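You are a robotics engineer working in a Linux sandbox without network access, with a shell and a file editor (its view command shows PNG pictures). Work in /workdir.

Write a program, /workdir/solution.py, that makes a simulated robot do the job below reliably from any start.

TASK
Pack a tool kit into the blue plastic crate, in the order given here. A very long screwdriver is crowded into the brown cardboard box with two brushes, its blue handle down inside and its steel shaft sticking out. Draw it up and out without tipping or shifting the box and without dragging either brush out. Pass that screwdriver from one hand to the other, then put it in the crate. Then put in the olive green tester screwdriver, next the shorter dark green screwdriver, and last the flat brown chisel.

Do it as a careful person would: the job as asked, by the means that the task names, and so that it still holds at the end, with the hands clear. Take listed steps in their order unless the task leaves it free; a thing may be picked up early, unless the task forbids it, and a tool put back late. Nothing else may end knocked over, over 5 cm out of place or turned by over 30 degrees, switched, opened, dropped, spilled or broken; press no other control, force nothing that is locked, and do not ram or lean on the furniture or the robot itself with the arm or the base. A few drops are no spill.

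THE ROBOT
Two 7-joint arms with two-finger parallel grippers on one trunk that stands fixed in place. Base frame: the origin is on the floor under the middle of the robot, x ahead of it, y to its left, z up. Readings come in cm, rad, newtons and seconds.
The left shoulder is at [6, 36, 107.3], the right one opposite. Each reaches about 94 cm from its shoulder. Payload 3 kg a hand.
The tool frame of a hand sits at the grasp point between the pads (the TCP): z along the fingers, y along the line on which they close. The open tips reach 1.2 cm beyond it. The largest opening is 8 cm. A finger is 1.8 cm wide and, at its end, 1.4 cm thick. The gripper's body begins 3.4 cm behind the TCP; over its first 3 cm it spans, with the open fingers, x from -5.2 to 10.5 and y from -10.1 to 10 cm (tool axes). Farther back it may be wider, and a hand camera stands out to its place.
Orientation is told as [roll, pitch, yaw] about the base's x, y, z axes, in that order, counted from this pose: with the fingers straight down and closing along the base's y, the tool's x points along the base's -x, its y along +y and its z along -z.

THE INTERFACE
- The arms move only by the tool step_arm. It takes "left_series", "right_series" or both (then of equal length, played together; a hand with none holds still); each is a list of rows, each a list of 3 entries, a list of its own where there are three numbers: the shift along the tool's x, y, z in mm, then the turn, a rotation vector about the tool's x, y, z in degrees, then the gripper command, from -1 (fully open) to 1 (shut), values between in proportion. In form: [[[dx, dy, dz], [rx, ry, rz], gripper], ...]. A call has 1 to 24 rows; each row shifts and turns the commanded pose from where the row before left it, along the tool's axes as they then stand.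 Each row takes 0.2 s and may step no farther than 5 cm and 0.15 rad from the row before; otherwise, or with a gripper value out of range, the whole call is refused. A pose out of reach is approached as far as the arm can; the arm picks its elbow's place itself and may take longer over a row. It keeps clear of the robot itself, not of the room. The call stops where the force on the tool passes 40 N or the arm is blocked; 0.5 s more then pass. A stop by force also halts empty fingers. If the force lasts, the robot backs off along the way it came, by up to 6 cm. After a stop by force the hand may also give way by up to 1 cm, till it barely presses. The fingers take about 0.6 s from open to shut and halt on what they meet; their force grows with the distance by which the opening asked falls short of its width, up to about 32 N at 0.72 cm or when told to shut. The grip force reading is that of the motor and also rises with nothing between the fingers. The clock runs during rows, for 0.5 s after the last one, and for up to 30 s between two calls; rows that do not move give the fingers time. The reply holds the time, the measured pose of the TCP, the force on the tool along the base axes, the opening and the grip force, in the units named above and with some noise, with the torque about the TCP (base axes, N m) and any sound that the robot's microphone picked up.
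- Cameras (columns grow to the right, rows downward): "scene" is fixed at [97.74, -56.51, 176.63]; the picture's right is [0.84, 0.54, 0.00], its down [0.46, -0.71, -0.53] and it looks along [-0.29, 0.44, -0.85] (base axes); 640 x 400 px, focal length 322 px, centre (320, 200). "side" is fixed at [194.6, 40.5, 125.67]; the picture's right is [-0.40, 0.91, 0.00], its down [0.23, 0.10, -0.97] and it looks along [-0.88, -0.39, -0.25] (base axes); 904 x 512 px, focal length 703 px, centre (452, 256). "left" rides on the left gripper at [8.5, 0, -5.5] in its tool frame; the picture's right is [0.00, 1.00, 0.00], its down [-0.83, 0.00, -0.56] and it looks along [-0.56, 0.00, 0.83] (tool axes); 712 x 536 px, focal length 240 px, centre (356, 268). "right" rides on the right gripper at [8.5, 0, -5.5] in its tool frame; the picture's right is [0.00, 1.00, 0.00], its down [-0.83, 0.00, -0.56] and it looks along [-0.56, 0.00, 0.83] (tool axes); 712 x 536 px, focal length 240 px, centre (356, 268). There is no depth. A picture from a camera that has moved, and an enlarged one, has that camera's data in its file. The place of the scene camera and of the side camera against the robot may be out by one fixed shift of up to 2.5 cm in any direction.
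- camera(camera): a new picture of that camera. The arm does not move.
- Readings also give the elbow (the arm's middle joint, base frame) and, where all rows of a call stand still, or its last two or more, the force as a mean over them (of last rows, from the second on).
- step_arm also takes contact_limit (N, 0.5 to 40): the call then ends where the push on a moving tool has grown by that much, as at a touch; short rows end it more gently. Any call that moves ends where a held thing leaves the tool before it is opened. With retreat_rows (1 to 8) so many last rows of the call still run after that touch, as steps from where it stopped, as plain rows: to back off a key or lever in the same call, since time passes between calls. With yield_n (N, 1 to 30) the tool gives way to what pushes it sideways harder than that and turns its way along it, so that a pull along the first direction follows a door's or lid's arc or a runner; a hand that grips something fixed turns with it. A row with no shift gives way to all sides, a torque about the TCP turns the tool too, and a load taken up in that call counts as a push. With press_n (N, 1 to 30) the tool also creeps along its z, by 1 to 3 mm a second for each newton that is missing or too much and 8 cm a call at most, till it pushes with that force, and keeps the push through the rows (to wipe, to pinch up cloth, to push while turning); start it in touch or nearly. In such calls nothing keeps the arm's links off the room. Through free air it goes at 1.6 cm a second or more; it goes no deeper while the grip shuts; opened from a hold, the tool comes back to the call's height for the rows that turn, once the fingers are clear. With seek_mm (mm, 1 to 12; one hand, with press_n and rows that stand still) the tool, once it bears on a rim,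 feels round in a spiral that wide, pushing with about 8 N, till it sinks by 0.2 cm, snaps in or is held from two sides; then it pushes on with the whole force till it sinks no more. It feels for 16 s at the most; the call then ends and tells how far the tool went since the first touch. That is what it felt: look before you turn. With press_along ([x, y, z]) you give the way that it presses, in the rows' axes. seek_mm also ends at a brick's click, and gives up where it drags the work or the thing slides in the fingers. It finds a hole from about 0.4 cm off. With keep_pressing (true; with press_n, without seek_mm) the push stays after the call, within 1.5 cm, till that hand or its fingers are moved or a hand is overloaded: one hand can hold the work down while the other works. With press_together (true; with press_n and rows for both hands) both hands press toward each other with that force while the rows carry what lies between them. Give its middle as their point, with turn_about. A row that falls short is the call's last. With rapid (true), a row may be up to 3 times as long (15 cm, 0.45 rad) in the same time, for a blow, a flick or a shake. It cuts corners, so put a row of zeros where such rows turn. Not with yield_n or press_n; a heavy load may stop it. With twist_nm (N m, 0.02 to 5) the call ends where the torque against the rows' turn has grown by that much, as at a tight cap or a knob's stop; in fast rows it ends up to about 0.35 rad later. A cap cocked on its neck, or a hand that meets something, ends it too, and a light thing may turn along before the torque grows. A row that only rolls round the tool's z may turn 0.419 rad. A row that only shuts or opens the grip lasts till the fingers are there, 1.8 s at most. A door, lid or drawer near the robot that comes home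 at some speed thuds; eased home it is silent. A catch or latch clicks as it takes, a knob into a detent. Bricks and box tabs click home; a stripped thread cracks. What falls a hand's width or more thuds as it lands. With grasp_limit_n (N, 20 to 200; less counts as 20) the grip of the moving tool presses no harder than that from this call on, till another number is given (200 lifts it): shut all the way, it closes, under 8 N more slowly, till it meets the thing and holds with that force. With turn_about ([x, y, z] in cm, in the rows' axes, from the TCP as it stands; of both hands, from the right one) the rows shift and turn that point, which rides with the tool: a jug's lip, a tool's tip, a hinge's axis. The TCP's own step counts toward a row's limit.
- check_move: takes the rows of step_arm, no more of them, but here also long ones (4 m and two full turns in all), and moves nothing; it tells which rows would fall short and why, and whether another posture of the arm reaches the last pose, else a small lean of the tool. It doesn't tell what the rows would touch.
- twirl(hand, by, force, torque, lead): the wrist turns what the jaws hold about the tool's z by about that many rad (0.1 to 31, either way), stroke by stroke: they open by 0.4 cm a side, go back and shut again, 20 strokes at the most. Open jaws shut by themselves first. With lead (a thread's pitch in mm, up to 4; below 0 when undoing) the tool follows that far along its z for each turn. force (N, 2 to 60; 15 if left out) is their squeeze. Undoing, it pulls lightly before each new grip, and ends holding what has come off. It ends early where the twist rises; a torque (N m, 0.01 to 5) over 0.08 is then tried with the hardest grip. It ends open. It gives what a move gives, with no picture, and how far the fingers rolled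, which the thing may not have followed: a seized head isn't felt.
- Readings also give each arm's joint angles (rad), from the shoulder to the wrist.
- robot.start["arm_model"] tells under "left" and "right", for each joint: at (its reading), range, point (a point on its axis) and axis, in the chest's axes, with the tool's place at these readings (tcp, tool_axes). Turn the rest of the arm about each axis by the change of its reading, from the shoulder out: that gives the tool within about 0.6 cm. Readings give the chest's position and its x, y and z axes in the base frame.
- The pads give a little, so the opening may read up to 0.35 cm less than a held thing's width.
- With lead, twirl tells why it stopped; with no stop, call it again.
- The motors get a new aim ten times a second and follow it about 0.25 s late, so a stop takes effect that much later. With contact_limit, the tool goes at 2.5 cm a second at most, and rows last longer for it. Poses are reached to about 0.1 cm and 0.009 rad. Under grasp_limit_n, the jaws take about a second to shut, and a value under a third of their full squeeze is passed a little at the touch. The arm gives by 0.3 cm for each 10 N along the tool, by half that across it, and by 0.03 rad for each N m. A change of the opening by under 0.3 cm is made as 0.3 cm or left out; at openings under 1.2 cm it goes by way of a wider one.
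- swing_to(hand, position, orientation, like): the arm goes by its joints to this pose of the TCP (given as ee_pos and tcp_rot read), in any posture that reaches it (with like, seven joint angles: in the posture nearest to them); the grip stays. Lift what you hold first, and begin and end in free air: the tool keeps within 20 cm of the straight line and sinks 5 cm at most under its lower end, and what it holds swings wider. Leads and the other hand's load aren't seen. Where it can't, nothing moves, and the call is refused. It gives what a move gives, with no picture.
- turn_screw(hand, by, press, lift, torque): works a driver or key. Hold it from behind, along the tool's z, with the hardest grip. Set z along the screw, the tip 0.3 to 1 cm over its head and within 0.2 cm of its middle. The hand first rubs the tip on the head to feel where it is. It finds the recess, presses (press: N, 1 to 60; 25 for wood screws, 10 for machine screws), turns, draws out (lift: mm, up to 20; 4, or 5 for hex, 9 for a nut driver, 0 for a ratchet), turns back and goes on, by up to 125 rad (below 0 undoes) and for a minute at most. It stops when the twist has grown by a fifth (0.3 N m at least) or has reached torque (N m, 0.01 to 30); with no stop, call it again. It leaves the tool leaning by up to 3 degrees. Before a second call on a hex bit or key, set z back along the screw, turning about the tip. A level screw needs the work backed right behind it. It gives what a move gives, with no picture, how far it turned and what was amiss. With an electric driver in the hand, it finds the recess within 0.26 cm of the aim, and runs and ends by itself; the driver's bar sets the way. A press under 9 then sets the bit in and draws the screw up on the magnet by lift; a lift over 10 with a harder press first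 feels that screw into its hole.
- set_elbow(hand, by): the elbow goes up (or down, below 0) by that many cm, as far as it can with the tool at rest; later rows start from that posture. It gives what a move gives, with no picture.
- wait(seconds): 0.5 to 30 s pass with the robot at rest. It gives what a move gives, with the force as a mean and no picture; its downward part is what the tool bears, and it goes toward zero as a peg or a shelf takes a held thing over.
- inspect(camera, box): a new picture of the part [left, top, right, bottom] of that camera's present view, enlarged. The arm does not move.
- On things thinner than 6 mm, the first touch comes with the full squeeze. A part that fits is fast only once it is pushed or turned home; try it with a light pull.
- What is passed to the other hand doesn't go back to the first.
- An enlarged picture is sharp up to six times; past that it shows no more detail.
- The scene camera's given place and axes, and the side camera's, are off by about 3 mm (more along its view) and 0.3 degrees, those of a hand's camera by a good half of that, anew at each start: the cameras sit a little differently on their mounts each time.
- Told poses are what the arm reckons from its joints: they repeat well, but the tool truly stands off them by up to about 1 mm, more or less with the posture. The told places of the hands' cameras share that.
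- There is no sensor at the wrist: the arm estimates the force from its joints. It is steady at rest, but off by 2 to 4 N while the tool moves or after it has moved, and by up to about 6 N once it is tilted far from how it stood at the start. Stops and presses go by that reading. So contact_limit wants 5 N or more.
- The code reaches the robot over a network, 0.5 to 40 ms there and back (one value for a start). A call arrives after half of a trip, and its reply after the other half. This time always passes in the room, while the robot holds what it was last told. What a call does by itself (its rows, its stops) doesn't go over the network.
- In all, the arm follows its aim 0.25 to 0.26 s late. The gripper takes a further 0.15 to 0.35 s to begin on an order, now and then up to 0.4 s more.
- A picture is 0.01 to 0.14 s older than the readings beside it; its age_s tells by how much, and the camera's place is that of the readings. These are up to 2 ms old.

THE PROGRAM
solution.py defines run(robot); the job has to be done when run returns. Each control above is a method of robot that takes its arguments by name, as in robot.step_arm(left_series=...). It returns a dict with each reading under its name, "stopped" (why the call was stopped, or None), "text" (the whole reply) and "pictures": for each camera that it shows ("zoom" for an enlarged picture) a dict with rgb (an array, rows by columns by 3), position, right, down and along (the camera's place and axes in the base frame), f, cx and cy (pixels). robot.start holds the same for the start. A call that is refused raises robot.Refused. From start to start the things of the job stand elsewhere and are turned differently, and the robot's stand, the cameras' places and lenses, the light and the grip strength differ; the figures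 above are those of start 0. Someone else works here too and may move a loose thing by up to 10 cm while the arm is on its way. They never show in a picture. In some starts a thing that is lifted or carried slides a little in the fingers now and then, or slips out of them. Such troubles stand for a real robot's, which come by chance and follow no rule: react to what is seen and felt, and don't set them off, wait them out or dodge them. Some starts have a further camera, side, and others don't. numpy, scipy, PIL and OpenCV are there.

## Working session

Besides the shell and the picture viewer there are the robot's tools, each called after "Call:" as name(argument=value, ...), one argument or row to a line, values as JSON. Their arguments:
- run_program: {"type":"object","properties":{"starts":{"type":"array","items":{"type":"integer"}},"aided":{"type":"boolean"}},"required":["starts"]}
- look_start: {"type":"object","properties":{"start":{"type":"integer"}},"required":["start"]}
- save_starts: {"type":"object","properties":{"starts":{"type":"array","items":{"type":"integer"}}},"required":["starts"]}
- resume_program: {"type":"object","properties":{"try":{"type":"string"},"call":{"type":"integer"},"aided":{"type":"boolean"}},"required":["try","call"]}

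Start 0 reads:
t: 0.0
left_ee_pos: [63.25, 17.96, 123.32]
left_tcp_rot: [0.0, 0.0, 0.0]
left_ft_force: [0.0, 0.0, 0.0]
left_moment: [0.0, 0.0, 0.0]
left_gripper_width: 7.99
left_finger_force: 0.1
left_joint angles: [0.234, 0.138, 0.079, 1.478, -0.01, 1.527, 0.312]
left_elbow: [18.01, 32.48, 137.5]
right_ee_pos: [49.95, -31.37, 119.6]
right_tcp_rot: [0.0, 0.0, 0.0]
right_ft_force: [0.0, 0.0, 0.0]
right_moment: [0.0, 0.0, 0.0]
right_gripper_width: 7.99
right_finger_force: 0.0
right_joint angles: [0.014, -0.377, 0.077, 2.143, 0.028, 1.374, 0.08]
right_elbow: [2.02, -35.42, 139.7]
chest position: [-0.02, 0.01, 107.31]
chest axes: [[1.0, 0.0, 0.0], [0.0, 1.0, 0.0], [0.0, 0.0, 1.0]]
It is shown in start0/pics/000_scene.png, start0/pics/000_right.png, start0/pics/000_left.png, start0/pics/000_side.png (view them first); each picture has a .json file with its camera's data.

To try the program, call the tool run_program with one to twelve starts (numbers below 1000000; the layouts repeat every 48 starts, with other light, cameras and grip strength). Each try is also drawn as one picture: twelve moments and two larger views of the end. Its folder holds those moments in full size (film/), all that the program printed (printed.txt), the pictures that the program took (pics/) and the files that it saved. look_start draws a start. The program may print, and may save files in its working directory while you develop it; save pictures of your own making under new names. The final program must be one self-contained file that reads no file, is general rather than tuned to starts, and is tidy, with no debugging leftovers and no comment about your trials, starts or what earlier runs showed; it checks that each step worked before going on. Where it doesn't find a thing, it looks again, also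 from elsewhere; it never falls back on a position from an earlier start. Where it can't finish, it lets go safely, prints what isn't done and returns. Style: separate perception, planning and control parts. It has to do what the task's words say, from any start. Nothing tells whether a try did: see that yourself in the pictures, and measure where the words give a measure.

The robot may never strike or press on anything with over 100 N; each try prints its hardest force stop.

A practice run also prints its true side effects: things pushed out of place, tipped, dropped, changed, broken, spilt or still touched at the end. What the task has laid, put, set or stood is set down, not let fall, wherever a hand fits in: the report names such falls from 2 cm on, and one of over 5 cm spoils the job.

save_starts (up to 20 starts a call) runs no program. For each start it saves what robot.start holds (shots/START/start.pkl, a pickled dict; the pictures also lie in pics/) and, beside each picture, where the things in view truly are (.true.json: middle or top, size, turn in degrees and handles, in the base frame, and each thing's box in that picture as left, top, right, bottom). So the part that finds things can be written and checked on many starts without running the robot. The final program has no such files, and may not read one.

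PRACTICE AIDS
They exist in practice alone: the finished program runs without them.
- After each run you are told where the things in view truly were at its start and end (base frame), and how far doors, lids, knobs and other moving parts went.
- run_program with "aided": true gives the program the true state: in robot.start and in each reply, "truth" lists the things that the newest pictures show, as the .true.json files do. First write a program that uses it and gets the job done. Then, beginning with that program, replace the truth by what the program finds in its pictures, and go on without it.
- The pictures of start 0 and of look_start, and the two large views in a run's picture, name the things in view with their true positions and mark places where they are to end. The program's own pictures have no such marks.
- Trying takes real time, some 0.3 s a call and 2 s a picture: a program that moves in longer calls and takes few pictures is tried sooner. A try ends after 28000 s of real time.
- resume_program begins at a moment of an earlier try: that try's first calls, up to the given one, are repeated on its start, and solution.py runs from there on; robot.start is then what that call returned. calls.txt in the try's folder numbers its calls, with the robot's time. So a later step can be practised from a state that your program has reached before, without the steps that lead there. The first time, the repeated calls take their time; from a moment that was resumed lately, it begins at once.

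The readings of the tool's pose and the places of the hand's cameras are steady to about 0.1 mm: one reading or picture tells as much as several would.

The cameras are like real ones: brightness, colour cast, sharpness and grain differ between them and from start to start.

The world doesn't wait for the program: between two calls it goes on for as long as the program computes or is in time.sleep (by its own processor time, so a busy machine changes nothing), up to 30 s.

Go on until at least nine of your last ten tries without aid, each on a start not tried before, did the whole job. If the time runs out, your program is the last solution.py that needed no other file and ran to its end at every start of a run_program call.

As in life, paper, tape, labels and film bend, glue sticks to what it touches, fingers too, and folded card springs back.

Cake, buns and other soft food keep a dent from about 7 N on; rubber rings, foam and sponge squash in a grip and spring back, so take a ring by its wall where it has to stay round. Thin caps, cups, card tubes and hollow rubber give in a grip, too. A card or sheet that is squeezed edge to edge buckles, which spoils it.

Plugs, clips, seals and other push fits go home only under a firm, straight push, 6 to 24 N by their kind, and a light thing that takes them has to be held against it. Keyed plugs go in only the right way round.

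```bash
cd /workdir && ls -laR . | head -60 && cat start0/pics/*.json | head -150; nproc; free -g; python3 -V; pip list 2>/dev/null
```

```text
.:
total 16
drwxr-xr-x  4 agent agent 4096 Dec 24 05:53 .
drwxr-xr-x 22 root  root  4096 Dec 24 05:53 ..
drwxr-xr-x  2 agent agent 4096 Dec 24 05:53 pics
drwxr-xr-x  3 agent agent 4096 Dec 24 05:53 start0

./pics:
total 8
drwxr-xr-x 2 agent agent 4096 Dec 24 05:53 .
drwxr-xr-x 4 agent agent 4096 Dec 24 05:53 ..

./start0:
total 12
drwxr-xr-x 3 agent agent 4096 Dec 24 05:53 .
drwxr-xr-x 4 agent agent 4096 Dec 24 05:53 ..
drwxr-xr-x 2 agent agent 4096 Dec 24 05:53 pics

./start0/pics:
total 2056
drwxr-xr-x 2 agent agent   4096 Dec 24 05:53 .
drwxr-xr-x 3 agent agent   4096 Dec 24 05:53 ..
-rw-r--r-- 1 agent agent    194 Jan  1  1970 000_left.json
-rw-r--r-- 1 agent agent 489749 Jan  1  1970 000_left.png
-rw-r--r-- 1 agent agent    193 Jan  1  1970 000_right.json
-rw-r--r-- 1 agent agent 545016 Jan  1  1970 000_right.png
-rw-r--r-- 1 agent agent    196 Jan  1  1970 000_scene.json
-rw-r--r-- 1 agent agent 432041 Jan  1  1970 000_scene.png
-rw-r--r-- 1 agent agent    193 Jan  1  1970 000_side.json
-rw-r--r-- 1 agent agent 602823 Jan  1  1970 000_side.png
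{"position": [54.81, 17.99, 128.72], "right": [-0.0006, 1.0, 0.0015], "down": [0.8274, -0.0002, 0.5616], "along": [0.5616, 0.0015, -0.8274], "f": 240.2, "cx": 356.0, "cy": 268.0, "age_s": 0.022}{"position": [41.52, -31.28, 125.17], "right": [-0.0009, 1.0, 0.0015], "down": [0.8271, -0.0001, 0.562], "along": [0.562, 0.0017, -0.8271], "f": 240.2, "cx": 356.0, "cy": 268.0, "age_s": 0.039}{"position": [97.74, -56.51, 176.63], "right": [0.8395, 0.5434, 0.0], "down": [0.4609, -0.7121, -0.5296], "along": [-0.2878, 0.4446, -0.8482], "f": 321.7, "cx": 320.0, "cy": 200.0, "age_s": 0.071}{"position": [194.6, 40.5, 125.67], "right": [-0.4048, 0.9144, 0.0], "down": [0.2304, 0.102, -0.9677], "along": [-0.8849, -0.3917, -0.252], "f": 703.4, "cx": 452.0, "cy": 256.0, "age_s": 0.077}2
               total        used        free      shared  buff/cache   available
Mem:               3           0           3           0           0           3
Swap:              0           0           0
Python 3.13.15
```

View /workdir/start0/pics/000_scene.png

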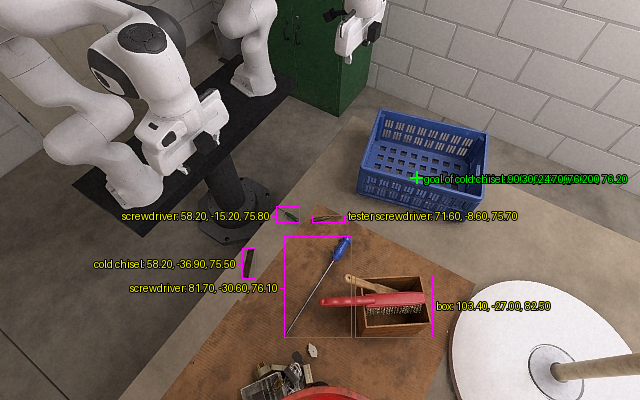

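View /workdir/start0/pics/000_right.png

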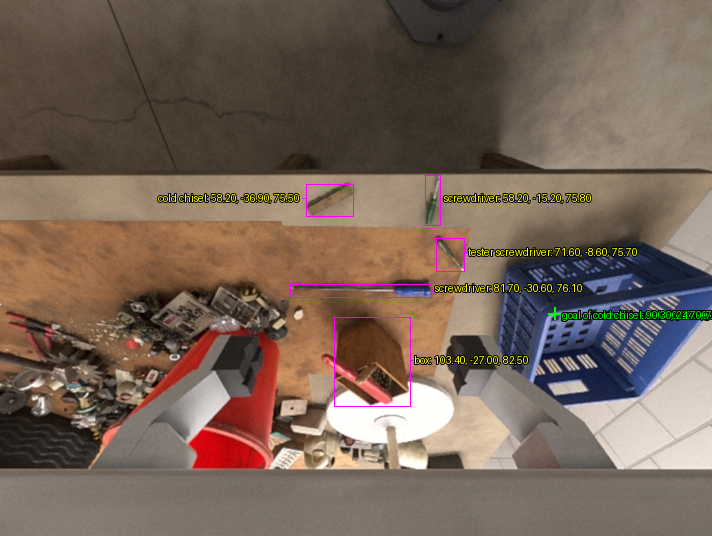

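View /workdir/start0/pics/000_left.png

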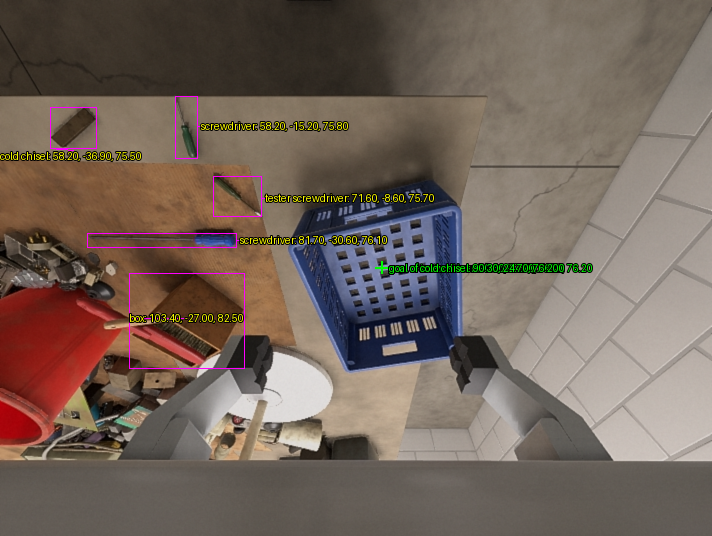

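View /workdir/start0/pics/000_side.png

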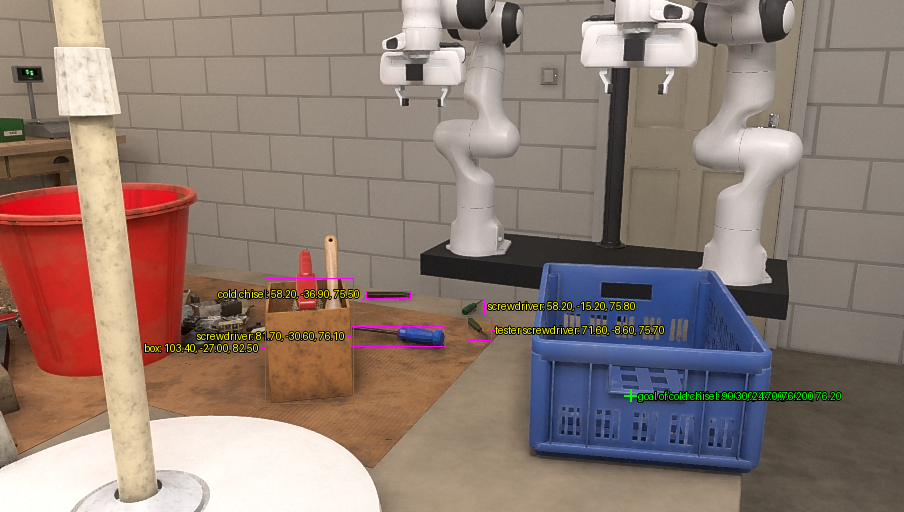

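Call:
save_starts(
  starts=[0,1,2,3,4,5,6,7,8,9,10,11,12,13,14,15,16,17,18,19],
)

```text
shots/0: start.pkl, pics/000_scene.true.json, pics/000_right.true.json, pics/000_left.true.json, pics/000_side.true.json
shots/1: start.pkl, pics/000_scene.true.json, pics/000_right.true.json, pics/000_left.true.json, pics/000_side.true.json
shots/2: start.pkl, pics/000_scene.true.json, pics/000_right.true.json, pics/000_left.true.json, pics/000_side.true.json
shots/3: start.pkl, pics/000_scene.true.json, pics/000_right.true.json, pics/000_left.true.json, pics/000_side.true.json
shots/4: start.pkl, pics/000_scene.true.json, pics/000_right.true.json, pics/000_left.true.json, pics/000_side.true.json
shots/5: start.pkl, pics/000_scene.true.json, pics/000_right.true.json, pics/000_left.true.json, pics/000_side.true.json
shots/6: start.pkl, pics/000_scene.true.json, pics/000_right.true.json, pics/000_left.true.json, pics/000_side.true.json
shots/7: start.pkl, pics/000_scene.true.json, pics/000_right.true.json, pics/000_left.true.json, pics/000_side.true.json
shots/8: start.pkl, pics/000_scene.true.json, pics/000_right.true.json, pics/000_left.true.json, pics/000_side.true.json
shots/9: start.pkl, pics/000_scene.true.json, pics/000_right.true.json, pics/000_left.true.json, pics/000_side.true.json
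shots/10: start.pkl, pics/000_scene.true.json, pics/000_right.true.json, pics/000_left.true.json, pics/000_side.true.json
shots/11: start.pkl, pics/000_scene.true.json, pics/000_right.true.json, pics/000_left.true.json, pics/000_side.true.json
shots/12: start.pkl, pics/000_scene.true.json, pics/000_right.true.json, pics/000_left.true.json, pics/000_side.true.json
shots/13: start.pkl, pics/000_scene.true.json, pics/000_right.true.json, pics/000_left.true.json, pics/000_side.true.json
shots/14: start.pkl, pics/000_scene.true.json, pics/000_right.true.json, pics/000_left.true.json, pics/000_side.true.json
shots/15: start.pkl, pics/000_scene.true.json, pics/000_right.true.json, pics/000_left.true.json, pics/000_side.true.json
shots/16: start.pkl, pics/000_scene.true.json, pics/000_right.true.json, pics/000_left.true.json, pics/000_side.true.json
shots/17: start.pkl, pics/000_scene.true.json, pics/000_right.true.json, pics/000_left.true.json, pics/000_side.true.json
shots/18: start.pkl, pics/000_scene.true.json, pics/000_right.true.json, pics/000_left.true.json, pics/000_side.true.json
shots/19: start.pkl, pics/000_scene.true.json, pics/000_right.true.json, pics/000_left.true.json, pics/000_side.true.json
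```

Call:
look_start(
  start=1,
)

```text
t: 0.0
left_ee_pos: [60.16, 21.71, 118.66]
left_tcp_rot: [0.0, 0.0, 0.0]
left_ft_force: [0.0, 0.0, 0.0]
left_moment: [0.0, 0.0, 0.0]
left_gripper_width: 8.0
left_finger_force: 0.1
left_joint angles: [0.126, -0.01, 0.131, 1.784, 0.002, 1.368, 0.258]
left_elbow: [13.69, 33.9, 139.0]
right_ee_pos: [50.47, -18.91, 115.79]
right_tcp_rot: [0.002, 0.002, 0.0]
right_ft_force: [0.0, 0.0, 0.0]
right_moment: [0.0, 0.0, 0.0]
right_gripper_width: 8.0
right_finger_force: 0.1
right_joint angles: [0.19, -0.267, 0.159, 2.133, 0.045, 1.272, 0.33]
right_elbow: [5.31, -34.81, 139.9]
chest position: [0.0, -0.0, 107.29]
chest axes: [[1.0, -0.0002, 0.0], [0.0002, 1.0, 0.0], [0.0, 0.0, 1.0]]
pictures: runs/002_start1/pics/000_scene.png, runs/002_start1/pics/000_right.png, runs/002_start1/pics/000_left.png, runs/002_start1/pics/000_side.png
```

Call:
save_starts(
  starts=[20,21,22,23,24,25,26,27,28,29,30,31,32,33,34,35,36,37,38,39],
)

```text
shots/20: start.pkl, pics/000_scene.true.json, pics/000_right.true.json, pics/000_left.true.json, pics/000_side.true.json
shots/21: start.pkl, pics/000_scene.true.json, pics/000_right.true.json, pics/000_left.true.json, pics/000_side.true.json
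shots/22: start.pkl, pics/000_scene.true.json, pics/000_right.true.json, pics/000_left.true.json, pics/000_side.true.json
shots/23: start.pkl, pics/000_scene.true.json, pics/000_right.true.json, pics/000_left.true.json, pics/000_side.true.json
shots/24: start.pkl, pics/000_scene.true.json, pics/000_right.true.json, pics/000_left.true.json, pics/000_side.true.json
shots/25: start.pkl, pics/000_scene.true.json, pics/000_right.true.json, pics/000_left.true.json, pics/000_side.true.json
shots/26: start.pkl, pics/000_scene.true.json, pics/000_right.true.json, pics/000_left.true.json, pics/000_side.true.json
shots/27: start.pkl, pics/000_scene.true.json, pics/000_right.true.json, pics/000_left.true.json, pics/000_side.true.json
shots/28: start.pkl, pics/000_scene.true.json, pics/000_right.true.json, pics/000_left.true.json, pics/000_side.true.json
shots/29: start.pkl, pics/000_scene.true.json, pics/000_right.true.json, pics/000_left.true.json, pics/000_side.true.json
shots/30: start.pkl, pics/000_scene.true.json, pics/000_right.true.json, pics/000_left.true.json, pics/000_side.true.json
shots/31: start.pkl, pics/000_scene.true.json, pics/000_right.true.json, pics/000_left.true.json, pics/000_side.true.json
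shots/32: start.pkl, pics/000_scene.true.json, pics/000_right.true.json, pics/000_left.true.json, pics/000_side.true.json
shots/33: start.pkl, pics/000_scene.true.json, pics/000_right.true.json, pics/000_left.true.json, pics/000_side.true.json
shots/34: start.pkl, pics/000_scene.true.json, pics/000_right.true.json, pics/000_left.true.json, pics/000_side.true.json
shots/35: start.pkl, pics/000_scene.true.json, pics/000_right.true.json, pics/000_left.true.json, pics/000_side.true.json
shots/36: start.pkl, pics/000_scene.true.json, pics/000_right.true.json, pics/000_left.true.json, pics/000_side.true.json
shots/37: start.pkl, pics/000_scene.true.json, pics/000_right.true.json, pics/000_left.true.json, pics/000_side.true.json
shots/38: start.pkl, pics/000_scene.true.json, pics/000_right.true.json, pics/000_left.true.json, pics/000_side.true.json
shots/39: start.pkl, pics/000_scene.true.json, pics/000_right.true.json, pics/000_left.true.json, pics/000_side.true.json
```

View /workdir/runs/002_start1/pics/000_scene.png

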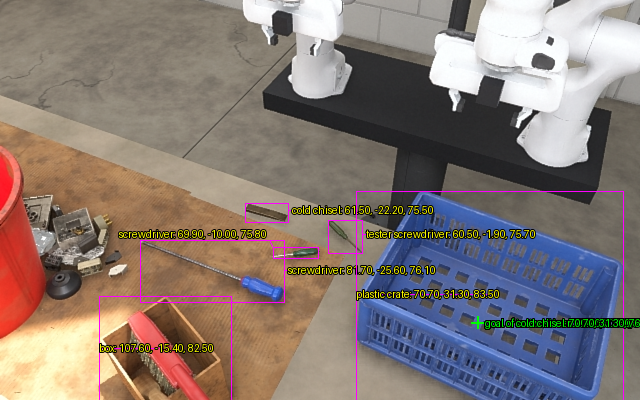

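Call:
save_starts(
  starts=[40,41,42,43,44,45,46,47,48,49,50,51,52,53,54,55,56,57,58,59],
)

```text
shots/40: start.pkl, pics/000_scene.true.json, pics/000_right.true.json, pics/000_left.true.json, pics/000_side.true.json
shots/41: start.pkl, pics/000_scene.true.json, pics/000_right.true.json, pics/000_left.true.json, pics/000_side.true.json
shots/42: start.pkl, pics/000_scene.true.json, pics/000_right.true.json, pics/000_left.true.json, pics/000_side.true.json
shots/43: start.pkl, pics/000_scene.true.json, pics/000_right.true.json, pics/000_left.true.json, pics/000_side.true.json
shots/44: start.pkl, pics/000_scene.true.json, pics/000_right.true.json, pics/000_left.true.json, pics/000_side.true.json
shots/45: start.pkl, pics/000_scene.true.json, pics/000_right.true.json, pics/000_left.true.json, pics/000_side.true.json
shots/46: start.pkl, pics/000_scene.true.json, pics/000_right.true.json, pics/000_left.true.json, pics/000_side.true.json
shots/47: start.pkl, pics/000_scene.true.json, pics/000_right.true.json, pics/000_left.true.json, pics/000_side.true.json
shots/48: start.pkl, pics/000_scene.true.json, pics/000_right.true.json, pics/000_left.true.json, pics/000_side.true.json
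shots/49: start.pkl, pics/000_scene.true.json, pics/000_right.true.json, pics/000_left.true.json, pics/000_side.true.json
shots/50: start.pkl, pics/000_scene.true.json, pics/000_right.true.json, pics/000_left.true.json, pics/000_side.true.json
shots/51: start.pkl, pics/000_scene.true.json, pics/000_right.true.json, pics/000_left.true.json, pics/000_side.true.json
shots/52: start.pkl, pics/000_scene.true.json, pics/000_right.true.json, pics/000_left.true.json, pics/000_side.true.json
shots/53: start.pkl, pics/000_scene.true.json, pics/000_right.true.json, pics/000_left.true.json, pics/000_side.true.json
shots/54: start.pkl, pics/000_scene.true.json, pics/000_right.true.json, pics/000_left.true.json, pics/000_side.true.json
shots/55: start.pkl, pics/000_scene.true.json, pics/000_right.true.json, pics/000_left.true.json, pics/000_side.true.json
shots/56: start.pkl, pics/000_scene.true.json, pics/000_right.true.json, pics/000_left.true.json, pics/000_side.true.json
shots/57: start.pkl, pics/000_scene.true.json, pics/000_right.true.json, pics/000_left.true.json, pics/000_side.true.json
shots/58: start.pkl, pics/000_scene.true.json, pics/000_right.true.json, pics/000_left.true.json, pics/000_side.true.json
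shots/59: start.pkl, pics/000_scene.true.json, pics/000_right.true.json, pics/000_left.true.json, pics/000_side.true.json
```

```bash
cd /workdir && mkdir -p dev && cat > dev/tab.py <<'E'
import json,glob,pickle,sys
def truth(i):
    T={}
    for f in glob.glob(f'/workdir/shots/{i}/pics/*.true.json'):
        for t in json.load(open(f))['things']:
            n=t['name']
            if n=='screwdriver': n='long' if t['size'][0]>20 else 'short'
            T[n]=t
    return T
if __name__=='__main__':
  for i in range(60):
    T=truth(i)
    s=pickle.load(open(f'shots/{i}/start.pkl','rb'))
    o=f'{i:2d} '
    for n in ['long','box','resale crate','tester screwdriver','short','cold chisel']:
        t=T.get(n)
        if t is None: o+=f'| {n[:4]} -- '; continue
        c=t.get('centre',t.get('top'))
        o+=f"|{n[:2]} {c[0]:.0f},{c[1]:.0f},{c[2]:.1f} {t['yaw']:.0f}"+(f" t{t['tilt']}" if n=='long' else '')
    print(o, 'side' in s, [k for k in T if k not in ['long','box','resale crate','tester screwdriver','short','cold chisel','plastic crate']])
E
python3 dev/tab.py
```

```text
 0 |lo 82,-31,76.1 -90 t2|bo 103,-27,82.5 36|re 90,25,76.2 -166|te 72,-9,75.7 43|sh 58,-15,75.8 177|co 58,-37,75.5 118 False []
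 1 |lo 82,-26,76.1 -90 t2|bo 108,-15,82.5 -113|re 71,31,76.2 -93|te 60,-2,75.7 63|sh 70,-10,75.8 -54|co 62,-22,75.5 96 False []
 2 |lo 82,-21,76.1 -90 t2|bo 109,-12,82.5 -72|re 90,33,76.2 -107|te 55,18,75.7 87|sh 71,-7,75.8 179|co 61,5,75.5 -58 False []
 3 |lo 80,-31,76.0 -71 t23|bo 90,-9,82.5 -122|re 97,28,76.2 -174|te 59,5,75.7 -178|sh 71,-10,75.8 165|co 62,-36,75.5 -127 False []
 4 |lo 77,-31,76.1 -90 t2|bo 85,-1,82.7 -66|re 86,27,76.2 -178|te 58,-9,75.7 -168|sh 66,-15,75.8 -162|co 56,-28,75.5 -117 False []
 5 |lo 82,-26,76.1 -90 t2|bo 103,-12,82.5 47|re 95,30,76.2 -176|te 67,-22,75.7 -36|sh 68,-10,75.8 98|co 63,-34,75.5 -70 False []
 6 |lo 82,-26,76.1 -90 t2|bo 100,-9,82.5 135|re 79,27,76.2 88|te 58,15,75.7 76|sh 63,-9,75.8 -39|co 63,-23,75.5 -18 False []
 7 |lo 82,-21,76.1 -90 t2|bo 104,-10,82.5 92|re 90,33,76.2 -3|te 63,-17,75.7 17|sh 59,2,75.8 25|co 55,-26,75.5 -106 False []
 8 |lo 82,-26,76.1 -90 t2|bo 94,-12,82.5 82|re 71,29,76.2 157|te 62,-24,75.7 179|sh 62,-12,75.8 174|co 59,-36,75.5 78 False []
 9 |lo 76,-30,76.0 -89 t23|bo 94,-24,82.5 4|re 74,24,76.2 -153|te 61,-18,75.7 174|sh 57,-11,75.8 -45|co 52,-34,75.5 -69 False []
10 |lo 77,-26,76.1 -90 t2|bo 88,-3,82.5 -22|re 77,23,76.2 0|te 51,6,75.7 -81|sh 51,-12,75.8 -62|co 62,-4,75.5 -123 False []
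11 |lo 72,-21,76.1 -90 t2|bo 95,-20,82.5 92|re 61,30,76.2 -8|te 59,4,75.7 -76|sh 60,-6,75.8 25|co 53,-35,75.5 82 False ['hand brush']
12 |lo 77,-31,76.1 -90 t2|bo 99,-32,82.5 172|re 83,20,76.2 -168|te 52,-2,75.7 -31|sh 59,-17,75.8 -104|co 58,-38,75.5 70 False []
13 |lo 77,-26,76.1 -90 t2|bo 98,-22,82.5 -18|re 75,30,76.2 -84|te 58,-4,75.7 -164|sh 54,2,75.8 3|co 53,-17,75.5 -141 False []
14 |lo 77,-26,76.1 -90 t2|bo 97,-10,82.5 -24|re 86,31,76.2 -23|te 70,1,75.7 -34|sh 70,-12,75.8 -102|co 55,-27,75.5 -173 False []
15 |lo 77,-21,76.1 -90 t2|bo 101,-7,82.5 -63|re 87,34,76.2 7|te 66,7,75.7 35|sh 65,-7,75.8 -148|co 50,-4,75.5 99 False []
16 |lo 77,-26,76.1 -90 t2|bo 89,-2,82.5 170|re 75,30,76.2 172|te 59,2,75.7 173|sh 59,-10,75.8 -167|co 55,-28,75.5 120 False []
17 |lo 77,-26,76.1 -90 t2|bo 100,-8,82.5 -166|re 90,25,76.2 -176|te 55,-13,75.7 1|sh 69,-6,75.8 -26|co 60,-5,75.5 -107 False []
18 |lo 82,-30,76.0 -86 t68|bo 93,-16,82.5 49|re 86,24,76.2 162|te 64,-17,75.7 -4|sh 67,-11,75.8 171|co 59,-25,75.5 164 False []
19 |lo 72,-21,76.1 -90 t2|bo 97,-7,82.5 117|re 66,28,76.2 161|te 47,-2,75.7 -77|sh 65,0,75.8 60|co 48,-16,75.5 111 False []
20 |lo 72,-31,76.1 -90 t2|bo 84,-26,82.5 101|re 70,31,76.2 -178|te 59,1,75.7 -142|sh 50,-16,75.8 136|co 47,-38,75.5 -77 False ['hand brush', 'wire brush']
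21 |lo 82,-26,76.1 -90 t2|bo 109,-10,82.5 -172|re 95,26,76.2 -10|te 66,-4,75.7 -16|sh 75,-6,75.8 -96|co 57,-17,75.5 73 False []
22 |lo 68,-27,76.0 -83 t112|bo 85,-23,82.5 49|re 79,29,76.2 104|te 54,-2,75.7 -53|sh 66,-6,75.8 -174|co 73,1,75.5 -150 False ['hand brush', 'wire brush']
23 |lo 77,-21,76.1 -90 t2|bo 100,-11,82.5 -128|re 79,31,76.2 176|te 57,4,75.7 84|sh 64,-5,75.8 44|co 57,-20,75.5 -38 False []
24 |lo 77,-21,76.1 -90 t2|bo 94,-16,82.5 106|re 76,33,76.2 1|te 52,8,75.7 -99|sh 56,-4,75.8 142|co 58,-34,75.5 -92 False []
25 |lo 82,-26,76.1 -90 t2|bo 94,2,82.5 -150|re 80,33,76.2 6|te 58,-2,75.7 -38|sh 72,-9,75.8 115|co 72,1,75.5 -37 False []
26 |lo 74,-27,76.0 -86 t68|bo 82,-3,82.6 -120|re 76,26,76.2 -1|te 61,-2,75.7 -164|sh 65,-13,75.8 -55|co 51,-29,75.5 93 False ['hand brush']
27 |lo 82,-31,76.1 -90 t2|bo 103,-8,82.5 101|re 98,26,76.2 -176|te 55,-14,75.7 -74|sh 66,-8,75.8 93|co 58,-35,75.5 -168 False []
28 |lo 77,-26,76.1 -90 t2|bo 100,-16,82.5 -61|re 90,30,76.2 85|te 63,9,75.7 -77|sh 63,-14,75.8 -66|co 57,-37,75.5 145 False []
29 |lo 72,-26,76.1 -90 t2|bo 92,-21,82.5 -121|re 77,24,76.2 -161|te 48,-3,75.7 173|sh 58,-13,75.8 -110|co 51,-35,75.5 -98 False []
30 |lo 77,-21,76.1 -90 t2|bo 98,6,82.5 19|re 66,36,76.2 -95|te 65,6,75.7 145|sh 59,-4,75.8 18|co 65,-13,75.5 -60 False []
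31 |lo 82,-26,76.1 -90 t2|bo 105,-12,82.5 68|re 92,24,76.2 71|te 68,-22,75.7 -43|sh 60,-8,75.8 -169|co 57,-28,75.5 -60 False []
32 |lo 80,-25,76.0 -80 t23|bo 89,-8,82.5 -138|re 84,30,76.2 -4|te 61,10,75.7 6|sh 71,-5,75.8 79|co 58,-10,75.5 -20 False ['hand brush']
33 |lo 82,-31,76.1 -90 t2|bo 107,-20,82.5 -71|re 96,24,76.2 -9|te 72,-6,75.7 -36|sh 57,-12,75.8 133|co 58,-26,75.5 148 False []
34 |lo 66,-29,76.0 -78 t157|bo 80,-14,82.5 -57|re 78,32,76.2 167|te 55,-14,75.7 -2|sh 58,-8,75.7 157|co 50,-21,75.5 49 False ['hand brush']
35 |lo 82,-26,76.1 -90 t2|bo 93,-5,82.6 -77|re 82,23,76.2 0|te 70,2,75.7 -167|sh 70,-6,75.8 -176|co 60,-20,75.5 83 False []
36 |lo 76,-22,76.0 -83 t112|bo 84,-9,82.5 77|re 82,28,76.2 -178|te 58,6,75.7 -32|sh 54,-2,75.8 180|co 53,-23,75.5 178 False ['hand brush']
37 |lo 82,-26,76.1 -90 t2|bo 70,-31,82.5 135|re 72,27,76.2 -10|te 56,-13,75.7 98|sh 72,-3,75.8 69|co 66,-18,75.5 0 False ['hand brush', 'wire brush']
38 |lo 77,-31,76.1 -90 t2|bo 98,-33,82.5 -139|re 68,22,76.2 -50|te 56,-29,75.7 6|sh 56,-16,75.8 -138|co 56,-37,75.5 105 False []
39 |lo 77,-26,76.1 -90 t2|bo 103,-13,82.5 57|re 88,29,76.2 -56|te 52,-4,75.7 -98|sh 67,-6,75.8 106|co 52,-30,75.5 64 False []
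40 |lo 77,-21,76.1 -90 t2|bo 87,4,82.5 -178|re 77,28,76.2 0|te 54,23,75.7 94|sh 67,-1,75.8 -169|co 62,-9,75.5 112 False ['hand brush', 'wire brush']
41 |lo 72,-26,76.1 -90 t2|bo 96,-12,82.5 72|re 76,30,76.2 -41|te 46,10,75.7 71|sh 52,-14,75.8 -123|co 51,-33,75.5 121 False []
42 |lo 77,-26,76.1 -90 t2|bo 101,-29,82.5 174|re 84,22,76.2 -179|te 70,3,75.7 -9|sh 57,-5,75.8 -95|co 49,-30,75.5 -87 False []
43 |lo 72,-26,76.1 -90 t2|bo 83,-18,82.5 52|re 75,22,76.2 -88|te 52,-3,75.7 53|sh 62,-12,75.8 -11|co 55,-31,75.5 10 False ['hand brush', 'wire brush']
44 |lo 83,-31,76.0 -101 t68|bo 109,-19,82.5 18|re 96,26,76.2 -11|te 74,-5,75.7 165|sh 79,-15,75.7 -10|co 58,-28,75.5 -66 False []
45 |lo 72,-21,76.1 -90 t2|bo 90,-7,82.5 89|re 70,35,76.2 -97|te 53,8,75.7 -24|sh 57,-7,75.8 -53|co 56,-22,75.5 21 False []
46 |lo 77,-31,76.1 -90 t2|bo 104,-22,82.5 88|re 80,22,76.2 -6|te 52,7,75.7 -135|sh 61,-8,75.8 61|co 53,-21,75.5 63 False []
47 |lo 77,-26,76.1 -90 t2|bo 97,-26,82.5 -23|re 69,29,76.2 -117|te 70,-2,75.7 -78|sh 61,-9,75.8 18|co 53,-24,75.5 69 False []
48 |lo 82,-31,76.1 -90 t2|bo 103,-27,82.5 36|re 90,25,76.2 -166|te 72,-9,75.7 43|sh 58,-15,75.8 177|co 58,-37,75.5 118 False []
49 |lo 82,-26,76.1 -90 t2|bo 108,-15,82.5 -113|re 71,31,76.2 -93|te 60,-2,75.7 63|sh 70,-10,75.8 -54|co 62,-22,75.5 96 False []
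50 |lo 82,-21,76.1 -90 t2|bo 109,-12,82.5 -72|re 90,33,76.2 -107|te 55,18,75.7 87|sh 71,-7,75.8 179|co 61,5,75.5 -58 False []
51 |lo 80,-31,76.0 -71 t23|bo 90,-9,82.5 -122|re 97,28,76.2 -174|te 59,5,75.7 -178|sh 71,-10,75.8 165|co 62,-36,75.5 -127 False []
52 |lo 77,-31,76.1 -90 t2|bo 85,-1,82.7 -66|re 86,27,76.2 -178|te 58,-9,75.7 -168|sh 66,-15,75.8 -162|co 56,-28,75.5 -117 False []
53 |lo 82,-26,76.1 -90 t2|bo 103,-12,82.5 47|re 95,30,76.2 -176|te 67,-22,75.7 -36|sh 68,-10,75.8 98|co 63,-34,75.5 -70 False []
54 |lo 82,-26,76.1 -90 t2|bo 100,-9,82.5 135|re 79,27,76.2 88|te 58,15,75.7 76|sh 63,-9,75.8 -39|co 63,-23,75.5 -18 False []
55 |lo 82,-21,76.1 -90 t2|bo 104,-10,82.5 92|re 90,33,76.2 -3|te 63,-17,75.7 17|sh 59,2,75.8 25|co 55,-26,75.5 -106 False []
56 |lo 82,-26,76.1 -90 t2|bo 94,-12,82.5 82|re 71,29,76.2 157|te 62,-24,75.7 179|sh 62,-12,75.8 174|co 59,-36,75.5 78 False []
57 |lo 76,-30,76.0 -89 t23|bo 94,-24,82.5 4|re 74,24,76.2 -153|te 61,-18,75.7 174|sh 57,-11,75.8 -45|co 52,-34,75.5 -69 False []
58 |lo 77,-26,76.1 -90 t2|bo 88,-3,82.5 -22|re 77,23,76.2 0|te 51,6,75.7 -81|sh 51,-12,75.8 -62|co 62,-4,75.5 -123 False ['hand brush']
59 |lo 72,-21,76.1 -90 t2|bo 95,-20,82.5 92|re 61,30,76.2 -8|te 59,4,75.7 -76|sh 60,-6,75.8 25|co 53,-35,75.5 82 False []
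```

```bash
cd /workdir && cat > dev/mont.py <<'E'
import sys,pickle,cv2,numpy as np
def mont(ims,cols,w=None):
    h=max(i.shape[0] for i in ims); W=max(i.shape[1] for i in ims)
    rows=(len(ims)+cols-1)//cols
    M=np.zeros((rows*h,cols*W,3),np.uint8)
    for k,i in enumerate(ims):
        M[k//cols*h:k//cols*h+i.shape[0],k%cols*W:k%cols*W+i.shape[1]]=i
    if w: M=cv2.resize(M,(w,int(M.shape[0]*w/M.shape[1])),interpolation=cv2.INTER_AREA)
    return M
if __name__=='__main__':
    cam=sys.argv[1]; ids=list(map(int,sys.argv[3:]))
    ims=[]
    for i in ids:
        s=pickle.load(open(f'shots/{i}/start.pkl','rb'))
        if cam not in s['pictures']: continue
        im=s['pictures'][cam]['rgb'][:,:,::-1].copy()
        cv2.putText(im,str(i),(5,25),0,0.9,(0,255,255),2); ims.append(im)
    cv2.imwrite(sys.argv[2],mont(ims,3,1920))
E
python3 dev/mont.py scene dev/m1.png 2 3 4 8 10 18 20 22 26 34 37 43
python3 -c "
import pickle
for i in range(60):
    s=pickle.load(open(f'shots/{i}/start.pkl','rb'));P=s['pictures']
    print(i,'side' in P,P['scene']['position'],P['scene']['f'],P['scene']['rgb'].shape[:2],P['left']['f'],P['left']['rgb'].shape[:2],s['left_ee_pos'],s['right_ee_pos'],s['chest position'][2])
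" | head -30
cat > solution.py <<'E'
def run(robot):
    r = robot.wait(seconds=3)
    print(r["text"])
    r = robot.camera(camera="scene")
    print(r.keys())
    print(r["text"])
    print(robot.start.get("truth"))
E
```

```text
0 True [ 97.74 -56.51 176.63] 321.7 (400, 640) 240.2 (536, 712) [63.25, 17.96, 123.32] [49.95, -31.37, 119.6] 107.31
1 True [137.78  29.3  172.25] 549.5 (400, 640) 240.2 (536, 712) [60.16, 21.71, 118.66] [50.47, -18.91, 115.79] 107.29
2 True [ 72.46  67.91 175.47] 450.7 (400, 640) 240.2 (536, 712) [43.91, 33.64, 117.4] [47.65, -9.02, 117.95] 107.3
3 True [135.36  24.01 169.15] 373.9 (400, 640) 240.2 (536, 712) [57.48, 21.95, 115.83] [57.78, -32.91, 116.53] 107.29
4 True [121.99 -25.93 173.52] 436.2 (400, 640) 240.2 (536, 712) [47.3, 10.73, 123.47] [58.21, -38.34, 123.31] 107.28
5 True [ 99.04  51.55 174.26] 340.1 (400, 640) 240.2 (536, 712) [51.68, 15.79, 117.61] [55.87, -35.67, 118.92] 107.31
6 True [ 94.79 -59.53 168.21] 328.4 (400, 640) 240.2 (536, 712) [45.77, 23.52, 123.48] [53.99, -15.63, 113.47] 107.3
7 True [132.2  -22.57 164.11] 375.4 (400, 640) 240.2 (536, 712) [51.89, 21.4, 117.39] [47.24, -20.55, 122.23] 107.3
8 True [119.18  48.67 168.77] 434.3 (400, 640) 240.2 (536, 712) [60.72, 19.71, 117.75] [42.83, -31.97, 122.7] 107.31
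9 True [140.77  84.72 162.59] 549.5 (400, 640) 240.2 (536, 712) [57.44, 17.21, 115.16] [51.83, -29.17, 116.38] 107.3
10 True [122.69 -44.59 154.19] 381.6 (400, 640) 240.2 (536, 712) [53.92, 32.7, 120.99] [57.81, -17.94, 123.82] 107.3
11 True [169.53  39.51 171.45] 549.5 (400, 640) 240.2 (536, 712) [59.92, 19.21, 119.62] [62.64, -29.96, 119.97] 107.31
12 True [145.82  -6.37 155.88] 408.9 (400, 640) 240.2 (536, 712) [47.45, 10.16, 123.26] [53.53, -35.65, 118.45] 107.29
13 True [140.08 -25.78 157.33] 373.9 (400, 640) 240.2 (536, 712) [47.02, 28.59, 117.47] [59.39, -16.64, 118.43] 107.31
14 True [ 88.93  65.82 169.82] 340.0 (400, 640) 240.2 (536, 712) [62.04, 22.84, 114.34] [61.22, -32.49, 119.53] 107.31
15 True [140.45   9.16 158.48] 413.7 (400, 640) 240.2 (536, 712) [55.74, 35.21, 120.76] [59.34, -16.17, 116.08] 107.3
16 True [114.85  59.34 153.79] 458.0 (400, 640) 240.2 (536, 712) [58.7, 16.69, 120.4] [45.14, -25.56, 115.46] 107.3
17 True [140.63  26.83 147.74] 354.3 (400, 640) 240.2 (536, 712) [57.16, 26.26, 117.67] [51.03, -19.08, 123.28] 107.3
18 True [120.8   86.6  179.09] 549.5 (400, 640) 240.2 (536, 712) [55.43, 13.91, 120.16] [45.32, -28.25, 114.15] 107.3
19 True [129.35 -11.63 168.13] 412.6 (400, 640) 240.2 (536, 712) [55.67, 31.76, 116.35] [52.75, -23.93, 122.57] 107.3
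20 True [ 96.31 -43.22 178.46] 336.0 (400, 640) 240.2 (536, 712) [62.19, 19.41, 117.09] [55.6, -23.57, 116.62] 107.3
21 True [ 83.66  72.4  154.64] 371.4 (400, 640) 240.2 (536, 712) [54.62, 19.75, 118.17] [48.04, -24.06, 117.47] 107.29
22 True [149.15  39.63 190.26] 549.5 (400, 640) 240.2 (536, 712) [51.48, 22.3, 122.46] [51.94, -18.06, 115.23] 107.29
23 True [142.07  19.64 157.01] 451.7 (400, 640) 240.2 (536, 712) [55.65, 31.14, 123.51] [56.73, -27.58, 119.23] 107.3
24 True [122.12 -35.85 161.13] 351.1 (400, 640) 240.2 (536, 712) [52.05, 22.98, 123.57] [59.28, -31.02, 121.71] 107.29
25 True [144.1   -2.49 157.44] 472.5 (400, 640) 240.2 (536, 712) [53.18, 27.9, 115.61] [55.78, -23.12, 117.16] 107.29
26 True [ 90.69 -52.77 172.98] 363.0 (400, 640) 240.2 (536, 712) [61.84, 27.5, 114.32] [45.35, -26.74, 122.24] 107.32
27 True [139.18 -41.72 157.82] 416.7 (400, 640) 240.2 (536, 712) [54.85, 13.09, 123.84] [48.15, -31.62, 116.84] 107.31
28 True [ 86.44  67.6  170.01] 332.3 (400, 640) 240.2 (536, 712) [48.97, 16.94, 119.21] [54.56, -31.47, 121.07] 107.3
29 True [130.23 -12.53 163.73] 413.5 (400, 640) 240.2 (536, 712) [56.66, 15.18, 116.76] [57.77, -30.7, 117.07] 107.31
```

View /workdir/dev/m1.png

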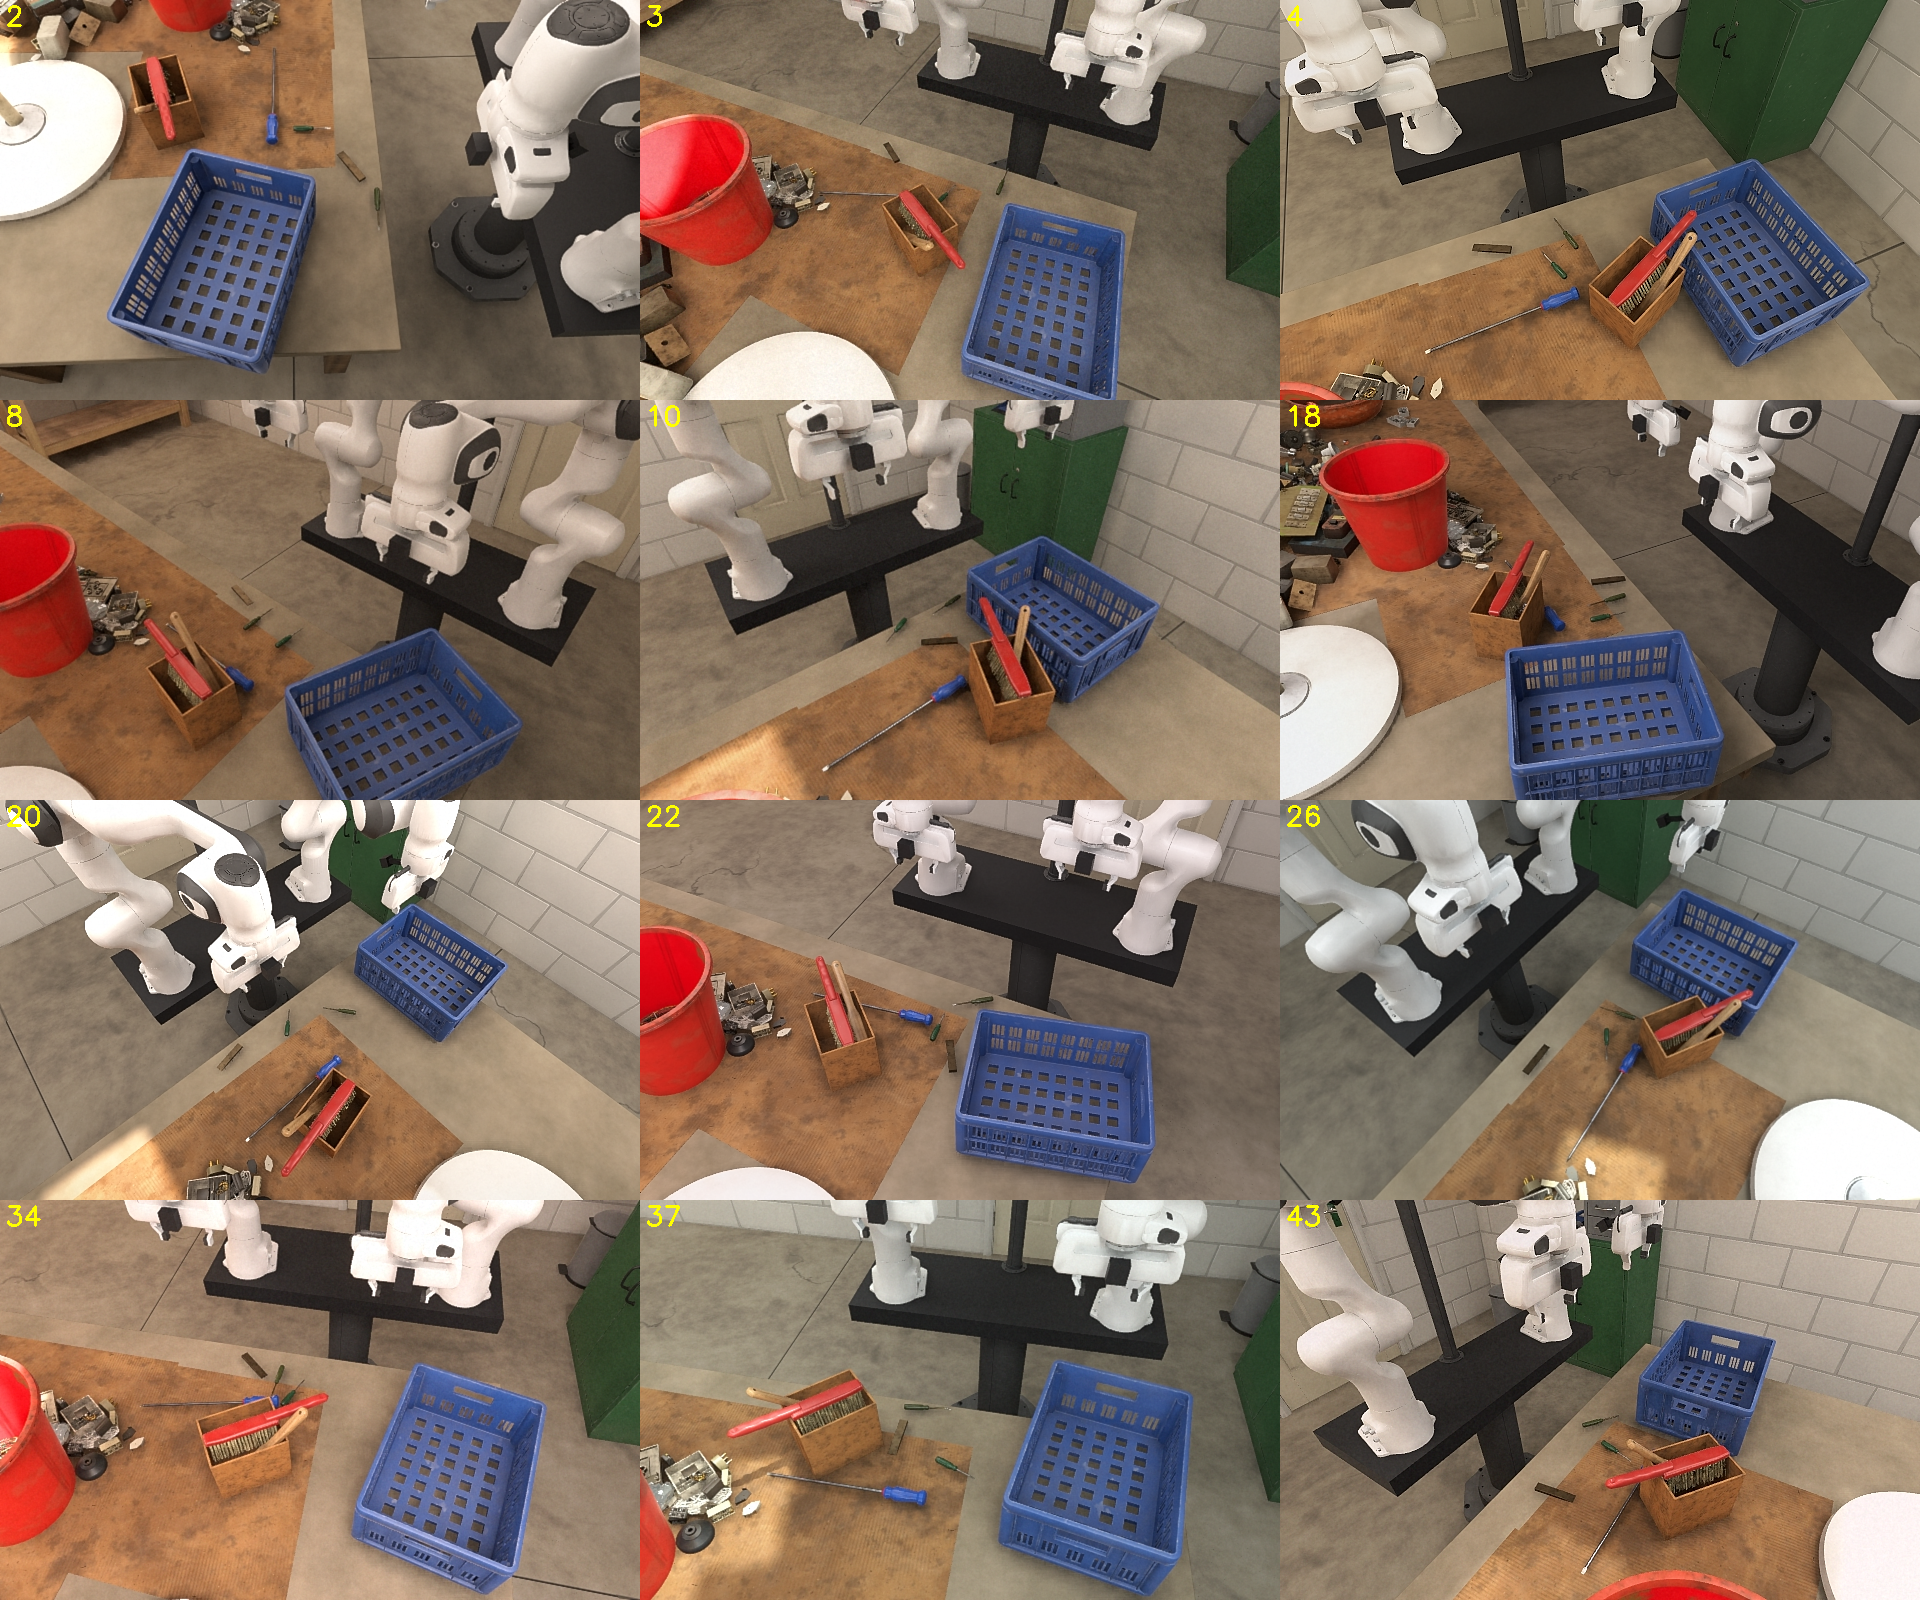

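Call:
run_program(
  starts=[0],
  aided=true,
)

```text
start 0: the program ran to its end; ended at 4 s after 2 calls; force stops 0; side effects: none; picture: runs/005_start0/film.png
truly, at the start (base frame, cm): screwdriver middle [81.7, -30.6, 76.1], turned -90.0 degrees; resale crate top [90.3, 24.7, 76.2], turned -166.0 degrees; tester screwdriver middle [71.6, -8.6, 75.7], turned 43.0 degrees; screwdriver middle [58.2, -15.2, 75.8], turned 177.0 degrees; cold chisel middle [58.2, -36.9, 75.5], turned 118.0 degrees; box middle [103.4, -27.0, 82.5], turned 36.0 degrees
truly, at the end (base frame, cm): screwdriver middle [81.7, -30.6, 76.1], turned -90.0 degrees; resale crate top [90.3, 24.7, 76.2], turned -166.0 degrees; tester screwdriver middle [71.6, -8.6, 75.7], turned 43.0 degrees; screwdriver middle [58.2, -15.2, 75.8], turned 177.0 degrees; cold chisel middle [58.2, -36.9, 75.5], turned 118.0 degrees; box middle [103.4, -27.0, 82.5], turned 36.0 degrees
t: 3.6
left_ee_pos: [63.25, 17.96, 123.32]
left_tcp_rot: [0.0, 0.0, 0.0]
left_ft_force: [-0.1, 0.0, -0.1]
left_mean force: [-0.01, 0.0, 0.0]
left_moment: [0.01, 0.0, 0.01]
left_gripper_width: 7.99
left_finger_force: 0.0
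left_joint angles: [0.234, 0.138, 0.079, 1.478, -0.01, 1.527, 0.312]
left_elbow: [18.01, 32.48, 137.5]
right_ee_pos: [49.95, -31.37, 119.6]
right_tcp_rot: [0.0, 0.0, 0.0]
right_ft_force: [-0.1, 0.0, -0.2]
right_mean force: [-0.17, 0.05, -0.19]
right_moment: [-0.02, -0.04, 0.0]
right_gripper_width: 7.99
right_finger_force: 0.1
right_joint angles: [0.014, -0.377, 0.077, 2.143, 0.028, 1.374, 0.08]
right_elbow: [2.02, -35.42, 139.7]
chest position: [-0.02, 0.01, 107.31]
chest axes: [[1.0, 0.0, 0.0], [0.0, 1.0, 0.0], [0.0, 0.0, 1.0]]
dict_keys(['stopped', 'text', 'taken', 'truth', 'pictures'])
taken
[{'name': 'screwdriver', 'centre': [81.7, -30.6, 76.1], 'size': [36.8, 3.1, 3.1], 'yaw': -90.0, 'tilt': 2, 'foot_top_z': [73.8, 78.3]}, {'name': 'resale crate', 'top': [90.3, 24.7, 76.2], 'size': [36.2, 26.2], 'yaw': -166.0}, {'name': 'tester screwdriver', 'centre': [71.6, -8.6, 75.7], 'size': [11.8, 1.4, 1.4], 'yaw': 43.0, 'tilt': 0, 'foot_top_z': [75.0, 76.4]}, {'name': 'screwdriver', 'centre': [58.2, -15.2, 75.8], 'size': [10.2, 1.5, 1.5], 'yaw': 177.0, 'tilt': 0, 'foot_top_z': [75.0, 76.5]}, {'name': 'cold chisel', 'centre': [58.2, -36.9, 75.5], 'size': [10.2, 2.2, 1.1], 'yaw': 118.0, 'tilt': 1, 'foot_top_z': [74.9, 76.1]}, {'name': 'box', 'centre': [103.4, -27.0, 82.5], 'size': [17.0, 13.0, 15.0], 'yaw': 36.0, 'tilt': 0, 'foot_top_z': [75.0, 90.0]}]
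```

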